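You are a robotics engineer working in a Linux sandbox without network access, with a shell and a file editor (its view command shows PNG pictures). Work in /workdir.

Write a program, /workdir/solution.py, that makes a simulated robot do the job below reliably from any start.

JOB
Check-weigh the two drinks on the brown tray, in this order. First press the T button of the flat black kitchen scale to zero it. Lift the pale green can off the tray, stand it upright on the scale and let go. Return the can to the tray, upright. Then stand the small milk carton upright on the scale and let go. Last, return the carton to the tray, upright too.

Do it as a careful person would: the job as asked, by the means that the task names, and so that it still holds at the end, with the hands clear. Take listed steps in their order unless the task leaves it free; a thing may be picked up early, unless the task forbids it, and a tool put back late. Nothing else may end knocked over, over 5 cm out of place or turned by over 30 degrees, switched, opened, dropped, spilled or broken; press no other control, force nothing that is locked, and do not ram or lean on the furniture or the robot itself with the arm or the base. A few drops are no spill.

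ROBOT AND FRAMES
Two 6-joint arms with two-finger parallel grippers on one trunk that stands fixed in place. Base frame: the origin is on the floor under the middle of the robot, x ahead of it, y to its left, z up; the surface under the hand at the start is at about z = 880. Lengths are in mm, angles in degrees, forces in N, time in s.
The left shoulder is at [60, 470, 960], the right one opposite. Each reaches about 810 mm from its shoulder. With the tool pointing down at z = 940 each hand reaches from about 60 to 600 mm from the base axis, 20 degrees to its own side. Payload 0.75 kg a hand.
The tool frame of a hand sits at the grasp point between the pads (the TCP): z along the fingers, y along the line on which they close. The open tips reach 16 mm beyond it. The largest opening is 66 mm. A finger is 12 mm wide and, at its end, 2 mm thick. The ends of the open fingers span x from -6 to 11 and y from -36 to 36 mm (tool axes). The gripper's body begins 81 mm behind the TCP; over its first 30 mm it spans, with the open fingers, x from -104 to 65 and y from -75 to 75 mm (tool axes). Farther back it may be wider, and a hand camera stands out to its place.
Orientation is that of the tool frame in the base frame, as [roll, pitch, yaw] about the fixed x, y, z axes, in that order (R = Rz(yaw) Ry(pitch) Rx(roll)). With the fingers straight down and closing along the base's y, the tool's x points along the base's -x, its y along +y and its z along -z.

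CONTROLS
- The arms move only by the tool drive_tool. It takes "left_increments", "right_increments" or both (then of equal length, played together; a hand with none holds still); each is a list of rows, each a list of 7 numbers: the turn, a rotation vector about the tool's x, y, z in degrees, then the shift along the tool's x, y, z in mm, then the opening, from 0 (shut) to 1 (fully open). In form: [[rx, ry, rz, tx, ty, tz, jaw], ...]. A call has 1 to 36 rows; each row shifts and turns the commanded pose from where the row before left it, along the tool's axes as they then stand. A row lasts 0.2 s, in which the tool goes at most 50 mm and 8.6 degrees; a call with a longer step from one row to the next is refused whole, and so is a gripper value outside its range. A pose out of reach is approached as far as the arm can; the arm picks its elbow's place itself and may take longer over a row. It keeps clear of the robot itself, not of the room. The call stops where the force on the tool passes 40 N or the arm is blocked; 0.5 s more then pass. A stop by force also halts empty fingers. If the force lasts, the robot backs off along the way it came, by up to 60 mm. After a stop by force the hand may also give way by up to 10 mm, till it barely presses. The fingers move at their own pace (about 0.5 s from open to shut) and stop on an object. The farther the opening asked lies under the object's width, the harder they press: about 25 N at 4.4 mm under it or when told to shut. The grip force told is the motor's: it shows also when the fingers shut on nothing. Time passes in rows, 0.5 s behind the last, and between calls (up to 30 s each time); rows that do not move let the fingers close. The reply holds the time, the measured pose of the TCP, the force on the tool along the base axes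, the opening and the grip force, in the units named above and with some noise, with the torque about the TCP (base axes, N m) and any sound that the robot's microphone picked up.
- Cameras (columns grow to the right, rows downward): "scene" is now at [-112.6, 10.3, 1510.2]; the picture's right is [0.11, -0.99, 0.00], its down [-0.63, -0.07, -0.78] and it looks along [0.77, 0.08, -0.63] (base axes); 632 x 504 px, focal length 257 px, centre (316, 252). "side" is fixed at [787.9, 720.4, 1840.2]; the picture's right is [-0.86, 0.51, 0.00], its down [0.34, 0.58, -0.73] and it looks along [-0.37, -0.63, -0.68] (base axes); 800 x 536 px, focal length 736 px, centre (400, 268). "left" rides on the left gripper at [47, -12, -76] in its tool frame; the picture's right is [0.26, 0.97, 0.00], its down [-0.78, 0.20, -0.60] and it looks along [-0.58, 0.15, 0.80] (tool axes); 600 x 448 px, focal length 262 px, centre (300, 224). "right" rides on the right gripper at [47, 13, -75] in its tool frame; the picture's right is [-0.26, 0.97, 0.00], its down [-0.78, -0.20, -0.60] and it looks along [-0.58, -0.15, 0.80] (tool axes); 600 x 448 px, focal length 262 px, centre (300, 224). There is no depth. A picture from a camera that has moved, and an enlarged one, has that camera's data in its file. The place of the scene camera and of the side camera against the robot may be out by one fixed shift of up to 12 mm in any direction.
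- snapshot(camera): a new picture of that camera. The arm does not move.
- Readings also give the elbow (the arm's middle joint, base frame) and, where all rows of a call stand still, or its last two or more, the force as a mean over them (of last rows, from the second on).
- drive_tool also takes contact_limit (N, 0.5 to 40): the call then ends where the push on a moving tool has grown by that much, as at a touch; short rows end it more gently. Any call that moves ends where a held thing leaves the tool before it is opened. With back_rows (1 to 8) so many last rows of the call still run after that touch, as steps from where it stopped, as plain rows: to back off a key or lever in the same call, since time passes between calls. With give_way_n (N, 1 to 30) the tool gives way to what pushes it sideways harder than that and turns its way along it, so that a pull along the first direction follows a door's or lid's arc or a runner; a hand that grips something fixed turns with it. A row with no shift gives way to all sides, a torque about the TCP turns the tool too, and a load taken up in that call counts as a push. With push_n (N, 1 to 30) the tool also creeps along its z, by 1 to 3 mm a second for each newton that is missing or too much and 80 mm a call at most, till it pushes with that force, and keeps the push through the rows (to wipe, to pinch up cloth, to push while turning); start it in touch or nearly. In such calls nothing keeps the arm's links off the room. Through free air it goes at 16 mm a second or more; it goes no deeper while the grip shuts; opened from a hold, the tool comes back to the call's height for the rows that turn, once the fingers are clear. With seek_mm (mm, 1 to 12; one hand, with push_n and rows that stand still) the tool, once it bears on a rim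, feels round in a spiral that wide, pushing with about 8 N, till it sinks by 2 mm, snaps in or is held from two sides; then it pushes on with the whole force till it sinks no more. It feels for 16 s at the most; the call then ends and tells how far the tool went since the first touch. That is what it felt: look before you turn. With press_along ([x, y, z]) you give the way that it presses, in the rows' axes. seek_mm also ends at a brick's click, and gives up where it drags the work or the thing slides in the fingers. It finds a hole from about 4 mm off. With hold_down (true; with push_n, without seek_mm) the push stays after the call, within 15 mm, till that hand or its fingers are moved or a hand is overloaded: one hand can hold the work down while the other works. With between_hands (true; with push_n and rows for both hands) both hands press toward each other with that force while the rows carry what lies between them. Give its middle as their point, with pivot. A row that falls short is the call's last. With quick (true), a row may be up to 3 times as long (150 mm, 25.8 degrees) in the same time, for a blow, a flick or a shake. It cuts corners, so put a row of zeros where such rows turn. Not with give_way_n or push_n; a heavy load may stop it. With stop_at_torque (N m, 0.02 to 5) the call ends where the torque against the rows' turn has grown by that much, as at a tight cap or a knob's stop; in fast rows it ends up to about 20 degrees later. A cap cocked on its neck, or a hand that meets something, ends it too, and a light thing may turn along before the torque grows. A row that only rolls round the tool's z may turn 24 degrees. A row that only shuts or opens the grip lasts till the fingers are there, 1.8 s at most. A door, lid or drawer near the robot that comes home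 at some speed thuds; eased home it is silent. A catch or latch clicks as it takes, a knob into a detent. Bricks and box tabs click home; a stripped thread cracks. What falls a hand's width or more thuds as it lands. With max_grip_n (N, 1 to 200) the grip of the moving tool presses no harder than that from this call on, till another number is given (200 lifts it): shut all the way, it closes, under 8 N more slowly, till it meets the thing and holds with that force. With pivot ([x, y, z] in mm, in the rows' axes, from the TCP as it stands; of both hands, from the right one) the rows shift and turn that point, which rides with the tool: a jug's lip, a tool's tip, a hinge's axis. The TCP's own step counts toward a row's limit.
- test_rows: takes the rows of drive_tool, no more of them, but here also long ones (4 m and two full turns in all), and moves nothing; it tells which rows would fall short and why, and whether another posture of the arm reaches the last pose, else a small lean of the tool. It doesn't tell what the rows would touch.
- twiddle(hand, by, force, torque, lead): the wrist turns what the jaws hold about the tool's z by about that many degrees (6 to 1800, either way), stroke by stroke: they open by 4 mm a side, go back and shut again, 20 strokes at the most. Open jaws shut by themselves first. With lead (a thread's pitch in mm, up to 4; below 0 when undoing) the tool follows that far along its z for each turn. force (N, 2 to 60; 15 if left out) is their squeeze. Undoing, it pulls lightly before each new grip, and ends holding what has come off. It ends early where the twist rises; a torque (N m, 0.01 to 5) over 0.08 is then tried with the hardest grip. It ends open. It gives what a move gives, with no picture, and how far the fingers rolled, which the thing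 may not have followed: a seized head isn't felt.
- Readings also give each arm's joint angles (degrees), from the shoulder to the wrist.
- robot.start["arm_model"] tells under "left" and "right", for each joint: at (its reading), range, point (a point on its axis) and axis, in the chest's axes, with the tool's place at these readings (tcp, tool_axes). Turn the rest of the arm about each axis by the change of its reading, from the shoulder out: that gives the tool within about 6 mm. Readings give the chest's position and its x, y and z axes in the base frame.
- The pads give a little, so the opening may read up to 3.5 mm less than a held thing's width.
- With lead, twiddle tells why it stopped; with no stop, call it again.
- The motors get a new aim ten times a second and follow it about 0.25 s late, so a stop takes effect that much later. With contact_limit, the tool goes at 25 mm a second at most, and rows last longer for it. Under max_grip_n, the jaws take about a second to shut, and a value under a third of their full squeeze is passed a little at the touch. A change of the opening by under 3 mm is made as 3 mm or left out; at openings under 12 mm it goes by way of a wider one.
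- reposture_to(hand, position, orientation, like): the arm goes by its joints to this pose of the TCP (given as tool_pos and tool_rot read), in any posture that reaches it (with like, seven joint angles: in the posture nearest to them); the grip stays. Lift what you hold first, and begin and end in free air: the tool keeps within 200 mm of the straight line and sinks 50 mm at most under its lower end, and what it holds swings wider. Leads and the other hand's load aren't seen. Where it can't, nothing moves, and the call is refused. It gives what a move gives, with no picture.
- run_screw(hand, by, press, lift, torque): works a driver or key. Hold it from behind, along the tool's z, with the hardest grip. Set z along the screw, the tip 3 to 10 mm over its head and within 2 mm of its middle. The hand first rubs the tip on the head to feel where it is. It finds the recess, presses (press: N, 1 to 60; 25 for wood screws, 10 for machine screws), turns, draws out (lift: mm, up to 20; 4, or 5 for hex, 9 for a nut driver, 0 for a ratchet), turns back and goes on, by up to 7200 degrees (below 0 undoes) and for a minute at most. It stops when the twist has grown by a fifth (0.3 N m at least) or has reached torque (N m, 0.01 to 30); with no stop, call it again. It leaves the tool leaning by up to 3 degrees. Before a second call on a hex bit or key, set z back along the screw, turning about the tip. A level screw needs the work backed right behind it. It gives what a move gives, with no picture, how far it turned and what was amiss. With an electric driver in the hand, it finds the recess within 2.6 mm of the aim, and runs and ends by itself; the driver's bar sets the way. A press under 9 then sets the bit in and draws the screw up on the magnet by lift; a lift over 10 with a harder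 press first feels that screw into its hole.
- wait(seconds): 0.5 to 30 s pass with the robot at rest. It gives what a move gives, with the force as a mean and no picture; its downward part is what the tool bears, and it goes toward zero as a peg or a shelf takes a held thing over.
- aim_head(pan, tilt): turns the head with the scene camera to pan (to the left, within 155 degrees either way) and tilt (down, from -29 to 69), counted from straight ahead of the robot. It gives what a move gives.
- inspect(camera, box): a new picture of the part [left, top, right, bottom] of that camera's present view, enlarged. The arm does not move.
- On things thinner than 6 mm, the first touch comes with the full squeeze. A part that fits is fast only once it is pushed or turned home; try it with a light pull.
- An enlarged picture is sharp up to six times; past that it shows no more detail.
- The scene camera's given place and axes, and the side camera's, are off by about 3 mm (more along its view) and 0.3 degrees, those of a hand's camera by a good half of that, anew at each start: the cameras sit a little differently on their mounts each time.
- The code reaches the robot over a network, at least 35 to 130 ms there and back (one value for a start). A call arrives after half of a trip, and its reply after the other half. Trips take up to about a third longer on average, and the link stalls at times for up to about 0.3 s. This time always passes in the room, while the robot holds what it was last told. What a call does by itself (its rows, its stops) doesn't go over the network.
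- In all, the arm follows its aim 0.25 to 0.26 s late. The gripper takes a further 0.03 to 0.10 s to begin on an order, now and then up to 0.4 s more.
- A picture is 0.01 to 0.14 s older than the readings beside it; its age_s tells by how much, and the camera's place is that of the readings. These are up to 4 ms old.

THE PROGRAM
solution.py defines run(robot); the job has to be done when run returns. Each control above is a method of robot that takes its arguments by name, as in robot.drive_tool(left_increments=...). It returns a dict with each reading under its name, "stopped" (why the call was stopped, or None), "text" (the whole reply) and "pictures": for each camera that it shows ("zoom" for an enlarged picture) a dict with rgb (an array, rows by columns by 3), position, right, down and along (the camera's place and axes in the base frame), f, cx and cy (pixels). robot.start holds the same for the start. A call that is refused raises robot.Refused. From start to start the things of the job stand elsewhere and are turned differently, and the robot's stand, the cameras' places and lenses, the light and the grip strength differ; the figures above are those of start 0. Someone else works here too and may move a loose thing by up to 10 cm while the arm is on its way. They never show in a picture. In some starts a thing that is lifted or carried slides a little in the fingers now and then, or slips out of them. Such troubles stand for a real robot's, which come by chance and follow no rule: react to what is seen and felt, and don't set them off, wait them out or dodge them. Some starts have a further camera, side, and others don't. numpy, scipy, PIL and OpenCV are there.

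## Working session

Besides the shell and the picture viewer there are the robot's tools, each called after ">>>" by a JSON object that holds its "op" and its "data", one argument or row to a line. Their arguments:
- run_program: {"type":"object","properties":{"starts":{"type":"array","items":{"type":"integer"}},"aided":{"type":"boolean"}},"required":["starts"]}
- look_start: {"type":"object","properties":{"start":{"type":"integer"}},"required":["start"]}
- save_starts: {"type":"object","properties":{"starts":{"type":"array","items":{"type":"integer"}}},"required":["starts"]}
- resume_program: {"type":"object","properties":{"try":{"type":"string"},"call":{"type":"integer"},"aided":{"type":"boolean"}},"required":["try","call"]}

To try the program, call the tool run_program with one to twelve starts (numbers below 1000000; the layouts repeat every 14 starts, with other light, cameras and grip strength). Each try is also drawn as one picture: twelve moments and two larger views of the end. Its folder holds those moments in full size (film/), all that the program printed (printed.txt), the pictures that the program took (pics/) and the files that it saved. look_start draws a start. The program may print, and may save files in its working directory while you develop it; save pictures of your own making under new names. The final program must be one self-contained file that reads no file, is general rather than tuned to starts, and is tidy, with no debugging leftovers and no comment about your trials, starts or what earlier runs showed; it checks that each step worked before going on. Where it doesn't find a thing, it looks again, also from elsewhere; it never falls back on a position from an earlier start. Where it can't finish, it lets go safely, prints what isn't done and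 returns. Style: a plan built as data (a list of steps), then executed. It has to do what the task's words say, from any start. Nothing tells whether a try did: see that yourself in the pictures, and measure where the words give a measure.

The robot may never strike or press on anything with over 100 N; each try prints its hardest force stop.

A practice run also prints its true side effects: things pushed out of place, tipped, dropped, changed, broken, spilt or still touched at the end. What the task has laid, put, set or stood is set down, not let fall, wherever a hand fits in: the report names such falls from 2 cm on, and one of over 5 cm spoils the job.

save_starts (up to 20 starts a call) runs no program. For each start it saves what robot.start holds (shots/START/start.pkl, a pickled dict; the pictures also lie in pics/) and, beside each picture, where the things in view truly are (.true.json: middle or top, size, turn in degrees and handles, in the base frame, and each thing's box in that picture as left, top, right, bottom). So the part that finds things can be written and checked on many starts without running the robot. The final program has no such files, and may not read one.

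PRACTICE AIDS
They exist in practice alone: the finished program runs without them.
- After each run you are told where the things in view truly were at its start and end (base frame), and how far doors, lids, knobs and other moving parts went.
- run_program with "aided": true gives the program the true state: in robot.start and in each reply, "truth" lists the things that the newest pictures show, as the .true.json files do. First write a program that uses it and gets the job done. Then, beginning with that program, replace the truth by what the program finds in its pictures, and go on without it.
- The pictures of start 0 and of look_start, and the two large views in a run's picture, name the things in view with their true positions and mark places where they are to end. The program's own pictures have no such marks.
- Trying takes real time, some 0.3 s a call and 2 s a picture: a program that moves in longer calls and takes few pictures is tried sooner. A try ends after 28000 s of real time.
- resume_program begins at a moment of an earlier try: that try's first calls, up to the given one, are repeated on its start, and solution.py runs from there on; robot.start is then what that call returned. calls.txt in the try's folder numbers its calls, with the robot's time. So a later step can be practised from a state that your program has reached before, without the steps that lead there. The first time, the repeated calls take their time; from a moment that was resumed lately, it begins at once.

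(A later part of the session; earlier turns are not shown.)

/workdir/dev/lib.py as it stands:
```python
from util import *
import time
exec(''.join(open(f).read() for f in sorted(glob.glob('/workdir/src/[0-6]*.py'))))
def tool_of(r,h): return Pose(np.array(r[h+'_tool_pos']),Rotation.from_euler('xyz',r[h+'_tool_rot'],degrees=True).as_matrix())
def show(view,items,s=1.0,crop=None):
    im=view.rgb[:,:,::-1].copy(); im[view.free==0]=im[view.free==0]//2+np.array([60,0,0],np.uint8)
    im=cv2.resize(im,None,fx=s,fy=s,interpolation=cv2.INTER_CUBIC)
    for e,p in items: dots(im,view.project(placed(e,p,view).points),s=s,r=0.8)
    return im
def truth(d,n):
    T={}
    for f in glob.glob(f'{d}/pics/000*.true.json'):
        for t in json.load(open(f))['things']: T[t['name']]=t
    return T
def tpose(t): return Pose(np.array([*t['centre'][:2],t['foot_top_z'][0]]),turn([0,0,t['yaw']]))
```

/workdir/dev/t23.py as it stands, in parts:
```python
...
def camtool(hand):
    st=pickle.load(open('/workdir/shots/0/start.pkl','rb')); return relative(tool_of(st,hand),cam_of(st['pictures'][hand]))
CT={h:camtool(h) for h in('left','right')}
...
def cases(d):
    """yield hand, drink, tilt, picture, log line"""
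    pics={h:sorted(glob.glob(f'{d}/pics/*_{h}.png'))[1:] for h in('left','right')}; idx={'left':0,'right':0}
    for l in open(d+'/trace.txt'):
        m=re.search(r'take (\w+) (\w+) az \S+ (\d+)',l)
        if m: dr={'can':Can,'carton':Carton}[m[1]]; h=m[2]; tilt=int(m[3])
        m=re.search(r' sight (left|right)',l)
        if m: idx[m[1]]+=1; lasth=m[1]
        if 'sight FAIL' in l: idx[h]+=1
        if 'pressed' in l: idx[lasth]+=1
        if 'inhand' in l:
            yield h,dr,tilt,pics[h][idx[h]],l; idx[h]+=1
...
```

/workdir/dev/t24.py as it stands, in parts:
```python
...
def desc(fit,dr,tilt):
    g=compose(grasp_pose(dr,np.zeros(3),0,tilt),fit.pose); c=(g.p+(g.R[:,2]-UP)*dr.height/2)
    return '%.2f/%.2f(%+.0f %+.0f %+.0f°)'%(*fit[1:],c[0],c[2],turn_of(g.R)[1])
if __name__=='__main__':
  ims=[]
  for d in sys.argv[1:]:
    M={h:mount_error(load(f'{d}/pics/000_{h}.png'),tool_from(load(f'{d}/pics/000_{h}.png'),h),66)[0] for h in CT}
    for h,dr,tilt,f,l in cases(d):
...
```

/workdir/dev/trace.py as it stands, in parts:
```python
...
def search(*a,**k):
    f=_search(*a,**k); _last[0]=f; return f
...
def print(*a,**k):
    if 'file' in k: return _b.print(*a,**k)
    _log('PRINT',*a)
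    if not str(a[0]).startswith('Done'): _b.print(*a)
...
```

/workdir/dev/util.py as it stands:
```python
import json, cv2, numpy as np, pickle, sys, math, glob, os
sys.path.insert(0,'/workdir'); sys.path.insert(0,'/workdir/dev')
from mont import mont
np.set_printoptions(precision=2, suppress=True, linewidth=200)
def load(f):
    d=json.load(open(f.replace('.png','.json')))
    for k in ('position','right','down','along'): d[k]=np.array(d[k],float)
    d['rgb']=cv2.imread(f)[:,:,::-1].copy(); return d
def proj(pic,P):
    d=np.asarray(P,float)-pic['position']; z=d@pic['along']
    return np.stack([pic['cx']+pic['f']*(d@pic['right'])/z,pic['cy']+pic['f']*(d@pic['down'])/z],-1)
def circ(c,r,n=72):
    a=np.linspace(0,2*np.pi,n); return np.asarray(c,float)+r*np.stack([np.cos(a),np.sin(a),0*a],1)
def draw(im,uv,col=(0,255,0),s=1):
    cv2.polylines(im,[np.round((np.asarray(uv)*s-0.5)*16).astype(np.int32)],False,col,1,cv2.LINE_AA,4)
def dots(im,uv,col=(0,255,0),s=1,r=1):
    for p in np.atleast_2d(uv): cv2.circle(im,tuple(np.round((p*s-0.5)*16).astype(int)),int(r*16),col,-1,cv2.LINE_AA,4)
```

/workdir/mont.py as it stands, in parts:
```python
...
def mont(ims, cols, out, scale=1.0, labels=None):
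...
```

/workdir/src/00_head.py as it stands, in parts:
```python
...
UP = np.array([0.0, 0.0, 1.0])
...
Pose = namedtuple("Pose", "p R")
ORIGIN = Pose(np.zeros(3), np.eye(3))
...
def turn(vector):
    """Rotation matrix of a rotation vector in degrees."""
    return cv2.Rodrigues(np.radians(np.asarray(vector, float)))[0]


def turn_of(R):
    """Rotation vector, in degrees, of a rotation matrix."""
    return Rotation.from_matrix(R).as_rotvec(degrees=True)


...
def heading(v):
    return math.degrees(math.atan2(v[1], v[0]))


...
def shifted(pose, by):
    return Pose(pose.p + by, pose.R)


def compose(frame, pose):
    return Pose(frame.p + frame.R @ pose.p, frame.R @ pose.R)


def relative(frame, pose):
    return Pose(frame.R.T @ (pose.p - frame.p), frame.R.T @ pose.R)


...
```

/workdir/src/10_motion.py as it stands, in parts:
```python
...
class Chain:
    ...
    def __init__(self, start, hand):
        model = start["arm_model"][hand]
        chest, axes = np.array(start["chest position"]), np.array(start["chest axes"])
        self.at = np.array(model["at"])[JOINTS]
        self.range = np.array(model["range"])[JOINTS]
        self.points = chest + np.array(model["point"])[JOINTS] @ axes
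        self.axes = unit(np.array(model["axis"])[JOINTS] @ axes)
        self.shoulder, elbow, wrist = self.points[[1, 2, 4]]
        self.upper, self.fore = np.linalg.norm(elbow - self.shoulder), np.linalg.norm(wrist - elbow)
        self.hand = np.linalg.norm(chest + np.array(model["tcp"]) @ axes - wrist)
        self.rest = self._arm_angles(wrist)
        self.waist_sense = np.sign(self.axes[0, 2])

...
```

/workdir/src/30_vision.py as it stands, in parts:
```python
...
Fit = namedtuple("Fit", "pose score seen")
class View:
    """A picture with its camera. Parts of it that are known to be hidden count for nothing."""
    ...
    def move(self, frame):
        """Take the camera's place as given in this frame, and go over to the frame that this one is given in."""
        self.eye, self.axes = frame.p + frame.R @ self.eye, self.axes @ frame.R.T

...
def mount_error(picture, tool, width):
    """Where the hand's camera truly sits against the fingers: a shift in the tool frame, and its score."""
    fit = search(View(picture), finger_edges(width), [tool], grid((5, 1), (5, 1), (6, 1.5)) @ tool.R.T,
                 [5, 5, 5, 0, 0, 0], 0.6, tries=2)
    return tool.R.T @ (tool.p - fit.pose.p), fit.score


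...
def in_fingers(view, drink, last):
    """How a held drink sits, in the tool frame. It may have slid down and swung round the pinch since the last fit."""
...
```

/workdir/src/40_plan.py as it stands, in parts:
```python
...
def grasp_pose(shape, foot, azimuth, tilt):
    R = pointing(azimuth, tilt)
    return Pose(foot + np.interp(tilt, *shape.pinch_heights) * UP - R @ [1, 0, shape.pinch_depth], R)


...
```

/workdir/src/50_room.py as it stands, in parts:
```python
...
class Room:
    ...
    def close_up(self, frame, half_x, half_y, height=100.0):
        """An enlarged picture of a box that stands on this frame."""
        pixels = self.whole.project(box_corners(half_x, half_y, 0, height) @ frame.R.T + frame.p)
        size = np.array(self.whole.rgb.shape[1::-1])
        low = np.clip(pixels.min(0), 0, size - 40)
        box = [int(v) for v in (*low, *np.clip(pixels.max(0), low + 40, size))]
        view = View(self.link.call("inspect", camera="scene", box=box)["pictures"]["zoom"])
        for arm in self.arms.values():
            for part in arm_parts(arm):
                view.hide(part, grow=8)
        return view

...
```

```bash
cd /workdir && grep -v "sight\|low \(can\|carton\) \|follow" runs/022_start114/trace.txt | grep -A42 -m1 "take can" | cut -c1-170; for s in 82 118 103; do echo; grep -A11 "set down" runs/022_start$s/trace.txt | grep -v follow| head -24 | cut -c1-150; done; grep -B3 -A6 "set down" runs/022_start104/trace.txt | tail -12 | cut -c1-220
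```

```text
   79 #51 take can right az 66 74
   91 #57   trim [-64.   -0.3 -19.2] [-0.2  0.1 -0.2] [ 51.  50.   0.  41.  46.  24. -54.]
   98 #59   jaws right 0.5 9 -> 57.0 6.5 at [-0.5  2.2 -0.8] [-0.4 -0.1 -0.3]
   98 #60    inhand can grasp fit 0.50 low 884 lean 0 held 884 | true low 884 tilt 0 w 57.0 6.5 f [4. 4. 0.] xy [486. 116.] firm
  101 #63    inhand can same fit 0.51 low 897 lean -0 held 897 | true low 898 tilt 0 w 57.0 6.5 f [ 2.  4. -7.] xy [486. 116.] firm
  101 #65   glance False tray [485. 168.] -0 0.61/1.00 | scale [ 483. -201.] 8 0.78/0.22 | carton [486. 250.] 1 0.60/1.00 true [480. 250. 884.] yaw -90 tilt 0 | can [487.
  107 #68    inhand can same fit 0.51 low 908 lean -0 held 908 | true low 909 tilt 0 w 57.0 7.2 f [15. 18. -7.] xy [489.  98.] firm
  111 #71    inhand can same fit 0.50 low 912 lean -1 held 913 | true low 913 tilt 0 w 57.0 6.1 f [14. 18. -6.] xy [487.  80.] firm
  113 #73    inhand can same fit 0.48 low 912 lean -1 held 913 | true low 913 tilt 0 w 57.0 7.0 f [14. 17. -5.] xy [486.  61.] firm
  115 #75    inhand can same fit 0.47 low 911 lean -1 held 912 | true low 913 tilt 0 w 57.0 7.1 f [14. 16. -4.] xy [487.  41.] firm
  116 #77    inhand can same fit 0.48 low 913 lean 0 held 913 | true low 914 tilt 0 w 57.0 7.4 f [15. 15. -5.] xy [486.  21.] firm
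  119 #79    inhand can SHIFT fit 0.55 low 917 lean 16 held 917 | true low 910 tilt 3 w 55.8 7.9 f [12. 12. -7.] xy [471. -30.] firm
  119 #79   new route 10 [484.5 101.7 884. ] tilt 78 upright 90
  122 #81    inhand can same fit 0.57 low 912 lean 12 held 912 | true low 903 tilt 6 w 55.8 7.5 f [13. 14. -4.] xy [473. -32.] firm
  122 #83   glance False tray [485. 168.] 0 0.61/1.00 | scale [ 483. -201.] 8 0.78/0.22 | carton [486. 250.] 1 0.62/1.00 true [480. 250. 884.] yaw -90 tilt 0 | can [487. 
  126 #85    inhand can same fit 0.53 low 916 lean 12 held 916 | true low 906 tilt 7 w 55.8 8.2 f [-12. -13.   2.] xy [475. -11.] firm
  128 #87    inhand can same fit 0.52 low 914 lean 12 held 914 | true low 904 tilt 7 w 55.8 7.8 f [-13. -14.   1.] xy [476.   6.] firm
  130 #89    inhand can same fit 0.54 low 914 lean 12 held 914 | true low 904 tilt 7 w 55.8 8.3 f [-14. -14.   2.] xy [480.  26.] firm
  132 #91    inhand can same fit 0.54 low 914 lean 12 held 914 | true low 904 tilt 7 w 55.8 7.4 f [-15. -15.   1.] xy [483.  44.] firm
  134 #93    inhand can same fit 0.53 low 913 lean 9 held 913 | true low 903 tilt 7 w 55.8 8.0 f [-17. -17.   2.] xy [485.  61.] firm
  137 #95    inhand can same fit 0.58 low 914 lean 8 held 913 | true low 903 tilt 7 w 55.8 7.5 f [-17. -17.   3.] xy [487.  80.] firm
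  139 #97    inhand can SHIFT fit 0.76 low 923 lean 28 held 923 | true low 903 tilt 7 w 55.8 8.3 f [-17. -19.   2.] xy [476.  61.] firm
  139 #97   new route 5 [484.9 101.9 884. ] tilt 86 upright 106
  144 #99    inhand can same fit 0.78 low 913 lean 20 held 913 | true low 894 tilt 15 w 55.8 7.3 f [16. 18. -7.] xy [476.  60.] firm
  144 #101   glance False tray [485. 168.] -0 0.61/1.00 | scale [ 483. -201.] 8 0.78/0.22 | carton [486. 250.] 1 0.60/1.00 true [480. 250. 884.] yaw -90 tilt 0 | can [487
  148 #103    inhand can same fit 0.78 low 914 lean 19 held 915 | true low 895 tilt 15 w 55.8 8.0 f [-14. -18.   4.] xy [480.  74.] firm
  152 #105    inhand can same fit 0.78 low 914 lean 20 held 914 | true low 894 tilt 15 w 55.8 8.0 f [-5. -6.  4.] xy [483.  87.] firm
  153 #107    inhand can same fit 0.76 low 903 lean 20 held 903 | true low 883 tilt 14 w 55.8 7.7 f [-12. -14.   6.] xy [477.  92.] firm
  153 #109   glance False tray [484. 168.] -0 0.61/1.00 | scale [ 483. -201.] 8 0.78/0.22 | carton [486. 250.] 1 0.60/1.00 true [480. 250. 884.] yaw -90 tilt 0 | can [487
  153 #109 set down [484.9 101.9 884. ] az 77 tcp z 973.4 width 55.8 [ 49.  68.   0.  25.  85.  31. -93.]
  159 #111     sink z 989.9 f 9.9
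  162 #113   jaws right 1.0 200 -> 65.8 0.0 
  178 #120 survey tray [485. 168.] 0 0.61/1.00 | scale [ 483. -201.] 8 0.78/0.22 | carton [486. 250.] 1 0.61/1.00 true [480. 250. 884.] yaw -90 tilt 0 | can [500. 168.] 0
  178 #120 take can left az -34 40
  192 #127   trim [-44.1   0.  -51.4] [-0.4  0.3 -0.2] [34. 13.  0. 89.  1. 38. -0.]
  198 #129   jaws left 0.5 9 -> 59.7 6.5 at [-0.7  2.  -0.4] [-0.1 -0.2 -0.3]
  198 #130    inhand can grasp fit 0.67 low 884 lean 0 held 884 | true low 884 tilt 0 w 59.7 6.5 f [ 2. -0.  0.] xy [497. 170.] firm
  202 #133    inhand can same fit 0.66 low 895 lean 1 held 895 | true low 895 tilt 1 w 59.7 6.5 f [ 1. -1. -9.] xy [495. 171.] firm
  202 #135   glance False tray [485. 168.] 0 0.61/1.00 | scale [ 483. -201.] 8 0.78/0.22 | carton [486. 250.] 1 0.65/0.26 true [480. 250. 884.] yaw -90 tilt 0 | can [500.
  205 #137    inhand can same fit 0.64 low 898 lean 0 held 899 | true low 899 tilt 0 w 59.7 6.3 f [-13.  10.  -3.] xy [497. 152.] firm
  207 #139    inhand can same fit 0.65 low 897 lean 0 held 898 | true low 897 tilt 0 w 59.7 7.0 f [-13.  10.  -3.] xy [492. 133.] firm
  209 #141    inhand can same fit 0.63 low 895 lean 0 held 896 | true low 896 tilt 0 w 59.7 6.7 f [-13.  11.  -1.] xy [487. 117.] firm
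  211 #143    inhand can same fit 0.63 low 895 lean 1 held 895 | true low 895 tilt 0 w 59.7 6.0 f [ 13. -10.  -2.] xy [466. 113.] firm

  120 #81 set down [429.5 107.  884. ] az -20 tcp z 957.5 width 59.8 [ 54.  13.   0. 102. -51.  33.  69.]
  126 #83     sink z 963.5 f 6.1
  128 #84     sink z 960.5 f 5.7
  129 #85     sink z 957.6 f 5.9
  131 #86     sink z 955.9 f 6.9
  132 #87     sink z 955.6 f 8.5
  134 #88     sink z 954.3 f 9.2
  136 #89     sink z 952.0 f 9.0
  137 #90     sink z 948.5 f 9.1
  139 #91     sink z 947.2 f 10.2
--
  212 #148 set down [ 484.7 -178.6  898. ] az 10 tcp z 975.1 width 58.2 [ 45.  12.   0. 106. -66.  30.  84.]
  217 #150     sink z 984.9 f 5.5
  218 #151     sink z 982.2 f 5.7
  220 #152     sink z 977.9 f 5.1
  222 #153     sink z 976.0 f 5.8
  223 #154     sink z 975.8 f 7.4
  225 #155     sink z 975.5 f 8.8
  229 #157   jaws right 1.0 200 -> 66.0 0.1 
--
  296 #213 set down [458.7 106.9 884. ] az 55 tcp z 965.6 width 58.0 [57. 47.  0. 47. -4. 32.  4.]
  302 #215     sink z 971.1 f -0.1
  304 #216     sink z 969.2 f 0.0
  305 #217     sink z 968.2 f 0.0

  147 #105 set down [ 474.6 -134.5  898. ] az -44 tcp z 986.0 width 57.3 [ 59.  53.   0.  44. -55.  21.  62.]
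  151 #107     sink z 991.9 f 4.7
  153 #108     sink z 989.1 f 4.3
  155 #109     sink z 985.3 f 5.8
  156 #110     sink z 985.3 f 6.6
  158 #111     sink z 985.4 f 5.9
  159 #112     sink z 985.4 f 7.2
  161 #113     sink z 983.3 f 6.5
  163 #114     sink z 982.3 f 7.0
  164 #115     sink z 981.1 f 7.5
  166 #116     sink z 978.2 f 7.9
--
  237 #170 set down [452.6 113.  884. ] az 56 tcp z 963.8 width 57.3 [58. 48.  0. 47. -7. 31.  3.]
  243 #172     sink z 965.4 f 3.6
  244 #173     sink z 963.7 f 5.0
  246 #174     sink z 963.5 f 4.4
  247 #175     sink z 963.4 f 8.1
  250 #177   jaws right 1.0 200 -> 66.0 0.1 
  265 #184     low can 0.13 1.00 [ 420.2 -188.1  898. ]
  265 #184 survey tray [539. 179.] 0 0.60/1.00 | scale [ 491. -167.] -103 0.59/0.32 | carton [541. 260.] 1 0.66/1.00 true [530. 250. 884.] yaw -90 til
--
  360 #274 set down [ 486.8 -151.7  898. ] az -44 tcp z 952.2 width 56.7 [ 60.  52.   0.  48. -39.  24.  49.]
  364 #276     sink z 954.2 f 2.4
  365 #277     sink z 953.9 f 3.4

  134 #96 set down [ 427.  -157.5  898. ] az 2 tcp z 978.1 width 58.4 [ 56.  11.   0. 107. -67.  46.  94.]
  138 #98     sink z 985.4 f 5.8
  140 #99     sink z 981.0 f 5.6
  141 #100     sink z 979.0 f 6.1
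  143 #101     sink z 979.0 f 8.2
  144 #102     sink z 978.7 f 10.0
  148 #104   jaws right 1.0 200 -> 65.9 0.2 
  160 #111     low can 0.17 1.00 [344.9  34.4 884. ]
--
  208 #153 set down [484.8  52.4 884. ] az 51 tcp z 955.5 width 59.2 [53. 42.  0. 55. -4. 37.  1.]
  213 #155     sink z 956.6 f 6.5
  215 #156     sink z 954.5 f 6.7
  216 #157     sink z 953.5 f 7.6
  218 #158     sink z 951.3 f 8.4
  220 #159     sink z 951.0 f 8.9
  222 #160     sink z 949.2 f 9.5
  223 #161     sink z 948.7 f 10.5
  226 #163   jaws right 1.0 200 -> 65.7 0.1 
--
  308 #232 set down [ 426.9 -141.5  898. ] az -47 tcp z 951.2 width 56.7 [ 64.  44.   0.  53. -18.  37.  25.]
  312 #234     sink z 956.2 f 4.1
  313 #235     sink z 956.0 f 5.2
  315 #236     sink z 955.9 f 7.2
  316 #237     sink z 955.1 f 10.2
  345 #268   jaws left 1.0 200 -> 66.0 0.0 
--
  446 #352      follow l J0.5 out 323 dq [-2.6  1.5 -1.8] err q [0.1, 0.18, 0.24] cmd [0.01, 0.05, -0.61] err [-2.1  0.  -4.6] learnt [-0.74, -0.07]
  446 #353    inhand carton same fit 0.61 low 906 lean 1 held 907 | true low 903 tilt 2 w 56.8 13.6 f [-8.  9.  0.] xy [449. 235.] firm
  446 #355   glance False tray [538. 170.] 0 0.61/1.00 | scale [ 491. -176.] -103 0.66/0.34 | carton [ 461. -174.] -46 0.65/0.57 true [439. 235. 903.] yaw -84 tilt 2 | can [455. 102.] 0 0.66/1.00 true [446. 102. 884.] ya
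  446 #355 set down [452.1 234.9 884. ] az 7 tcp z 936.7 width 56.8 [ 51.   8.   0. 124. -87.  53. 126.]
  449 #356      follow l J0.5 out 323 dq [-0.1  2.5  0.7] err q [-0.23, -0.15, -0.02] cmd [-0.07, -0.09, 0.07] err [ 0.1  1.1 -0.9] learnt [-0.74, 0.05]
  450 #357     sink z 944.8 f 7.6
  452 #358     sink z 944.1 f 9.4
  454 #359      follow l J0.5 out 323 dq [ 0.  0. -0.] err q [0.07, 0.01, -0.04] cmd [0.23, -1.18, -0.35] err [-0.4 -0.1 -0.2] learnt [-0.74, 0.05]
  455 #360   jaws left 1.0 200 -> 66.0 0.1 
  459 #361      follow l J1.0 out 323 dq [ 0.  -9.3 -4.9] err q [0.29, 0.07, 0.03] cmd [0.23, -0.76, -0.03] err [-1.5 -1.3 -1.1] learnt [-0.79, 0.05]
```

```bash
cd /workdir && cat > dev/t26.py <<'EOF'
from lib import *
import lib,re
def cam_of(p): return Pose(np.array(p['position']),np.array([p[k] for k in('right','down','along')]).T)
def camtool(hand):
    st=pickle.load(open('/workdir/shots/0/start.pkl','rb')); return relative(tool_of(st,hand),cam_of(st['pictures'][hand]))
CT={h:camtool(h) for h in('left','right')}
def tool_from(p,h): c=cam_of(p); R=c.R@CT[h].R.T; return Pose(c.p-R@CT[h].p,R)
def carries(d):
    """yield (hand, drink, tilt, [(picture, log line)])"""
    pics={h:sorted(glob.glob(f'{d}/pics/*_{h}.png'))[1:] for h in('left','right')}; idx={'left':0,'right':0}; cur=None
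    for l in open(d+'/trace.txt'):
        m=re.search(r'take (\w+) (\w+) az \S+ (\d+)',l)
        if m:
            if cur and cur[3]: yield cur
            cur=(m[2],{'can':Can,'carton':Carton}[m[1]],int(m[3]),[])
        m=re.search(r' sight (left|right)',l) or re.search(r'PRINT Trying again: the (left|right) hand does not see',l)
        if m: idx[m[1]]+=1
        if 'inhand' in l:
            h=cur[0]
            if 'REGRIP' in l: idx[h]+=1
            cur[3].append((pics[h][idx[h]],l)); idx[h]+=1
    if cur and cur[3]: yield cur
def mounts(d): return {h:mount_error(load(f'{d}/pics/000_{h}.png'),tool_from(load(f'{d}/pics/000_{h}.png'),h),66)[0] for h in CT}
def tview(f,h,m):
    p=load(f); v=View(p); v.move(shifted(relative(tool_from(p,h),ORIGIN),m)); return v
def nominal(dr,tilt): return relative(grasp_pose(dr,np.zeros(3),0,tilt),ORIGIN)
def desc(fit,dr,tilt):
    g=compose(grasp_pose(dr,np.zeros(3),0,tilt),fit.pose); c=(g.p+(g.R[:,2]-UP)*np.interp(tilt,*dr.pinch_heights))
    return '%.2f/%.2f(%+.0f %+.0f %+.0f°)'%(*fit[1:],c[0],c[2],turn_of(g.R@turn(-heading(g.R[:,0])*UP))[1])
if __name__=='__main__':
    d=sys.argv[1]; M=mounts(d); h,dr,tilt,L=list(carries(d))[int(sys.argv[2])]; fit=Fit(nominal(dr,tilt),1,1); ims=[]
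    for f,l in L:
        v=tview(f,h,M[h]); fit=in_fingers(v,dr,fit); print(f[-14:],desc(fit,dr,tilt),l[l.index('inhand'):][:95])
        ims.append(show(v,[(dr.edges,fit.pose)]))
    mont([ims[int(k)] for k in sys.argv[3:]],3,'v/a.png',0.9)
EOF
python3 dev/t26.py runs/022_start114 0 0 6 7 9 14 16
```

```text
/075_right.png 0.54/0.75(-1 -1 -0°) inhand can grasp fit 0.50 low 884 lean 0 held 884 | true low 884 tilt 0 w 57.0 6.5 f [4. 4. 0.]
/078_right.png 0.54/0.75(-1 -0 -0°) inhand can same fit 0.51 low 897 lean -0 held 897 | true low 898 tilt 0 w 57.0 6.5 f [ 2.  4. -
/084_right.png 0.56/0.75(-1 +0 -0°) inhand can same fit 0.51 low 908 lean -0 held 908 | true low 909 tilt 0 w 57.0 7.2 f [15. 18. -
/088_right.png 0.56/0.75(-1 +0 -0°) inhand can same fit 0.50 low 912 lean -1 held 913 | true low 913 tilt 0 w 57.0 6.1 f [14. 18. -
/090_right.png 0.55/0.75(-1 +0 -0°) inhand can same fit 0.48 low 912 lean -1 held 913 | true low 913 tilt 0 w 57.0 7.0 f [14. 17. -
/092_right.png 0.56/0.75(-1 +0 -0°) inhand can same fit 0.47 low 911 lean -1 held 912 | true low 913 tilt 0 w 57.0 7.1 f [14. 16. -
/094_right.png 0.54/0.75(-1 +0 -0°) inhand can same fit 0.48 low 913 lean 0 held 913 | true low 914 tilt 0 w 57.0 7.4 f [15. 15. -5
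/097_right.png 0.57/0.73(-1 +7 -1°) inhand can SHIFT fit 0.55 low 917 lean 16 held 917 | true low 910 tilt 3 w 55.8 7.9 f [12. 12. 
/099_right.png 0.57/0.73(-1 +7 -1°) inhand can same fit 0.57 low 912 lean 12 held 912 | true low 903 tilt 6 w 55.8 7.5 f [13. 14. -
/104_right.png 0.61/0.72(-2 +6 -4°) inhand can same fit 0.53 low 916 lean 12 held 916 | true low 906 tilt 7 w 55.8 8.2 f [-12. -13.
/106_right.png 0.58/0.72(-2 +6 -4°) inhand can same fit 0.52 low 914 lean 12 held 914 | true low 904 tilt 7 w 55.8 7.8 f [-13. -14.
/108_right.png 0.59/0.72(-2 +6 -4°) inhand can same fit 0.54 low 914 lean 12 held 914 | true low 904 tilt 7 w 55.8 8.3 f [-14. -14.
/110_right.png 0.59/0.72(-2 +6 -4°) inhand can same fit 0.54 low 914 lean 12 held 914 | true low 904 tilt 7 w 55.8 7.4 f [-15. -15.
/113_right.png 0.58/0.72(-2 +6 -4°) inhand can same fit 0.53 low 913 lean 9 held 913 | true low 903 tilt 7 w 55.8 8.0 f [-17. -17. 
/115_right.png 0.57/0.71(-2 +6 -4°) inhand can same fit 0.58 low 914 lean 8 held 913 | true low 903 tilt 7 w 55.8 7.5 f [-17. -17. 
/117_right.png 0.59/0.71(-2 +6 -4°) inhand can SHIFT fit 0.76 low 923 lean 28 held 923 | true low 903 tilt 7 w 55.8 8.3 f [-17. -19
/120_right.png 0.59/0.72(-2 +6 -4°) inhand can same fit 0.78 low 913 lean 20 held 913 | true low 894 tilt 15 w 55.8 7.3 f [16. 18. 
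/124_right.png 0.58/0.72(-2 +6 -4°) inhand can same fit 0.78 low 914 lean 19 held 915 | true low 895 tilt 15 w 55.8 8.0 f [-14. -18
/127_right.png 0.56/0.72(-2 +6 -4°) inhand can same fit 0.78 low 914 lean 20 held 914 | true low 894 tilt 15 w 55.8 8.0 f [-5. -6. 
/129_right.png 0.56/0.72(-2 +6 -4°) inhand can same fit 0.76 low 903 lean 20 held 903 | true low 883 tilt 14 w 55.8 7.7 f [-12. -14
```

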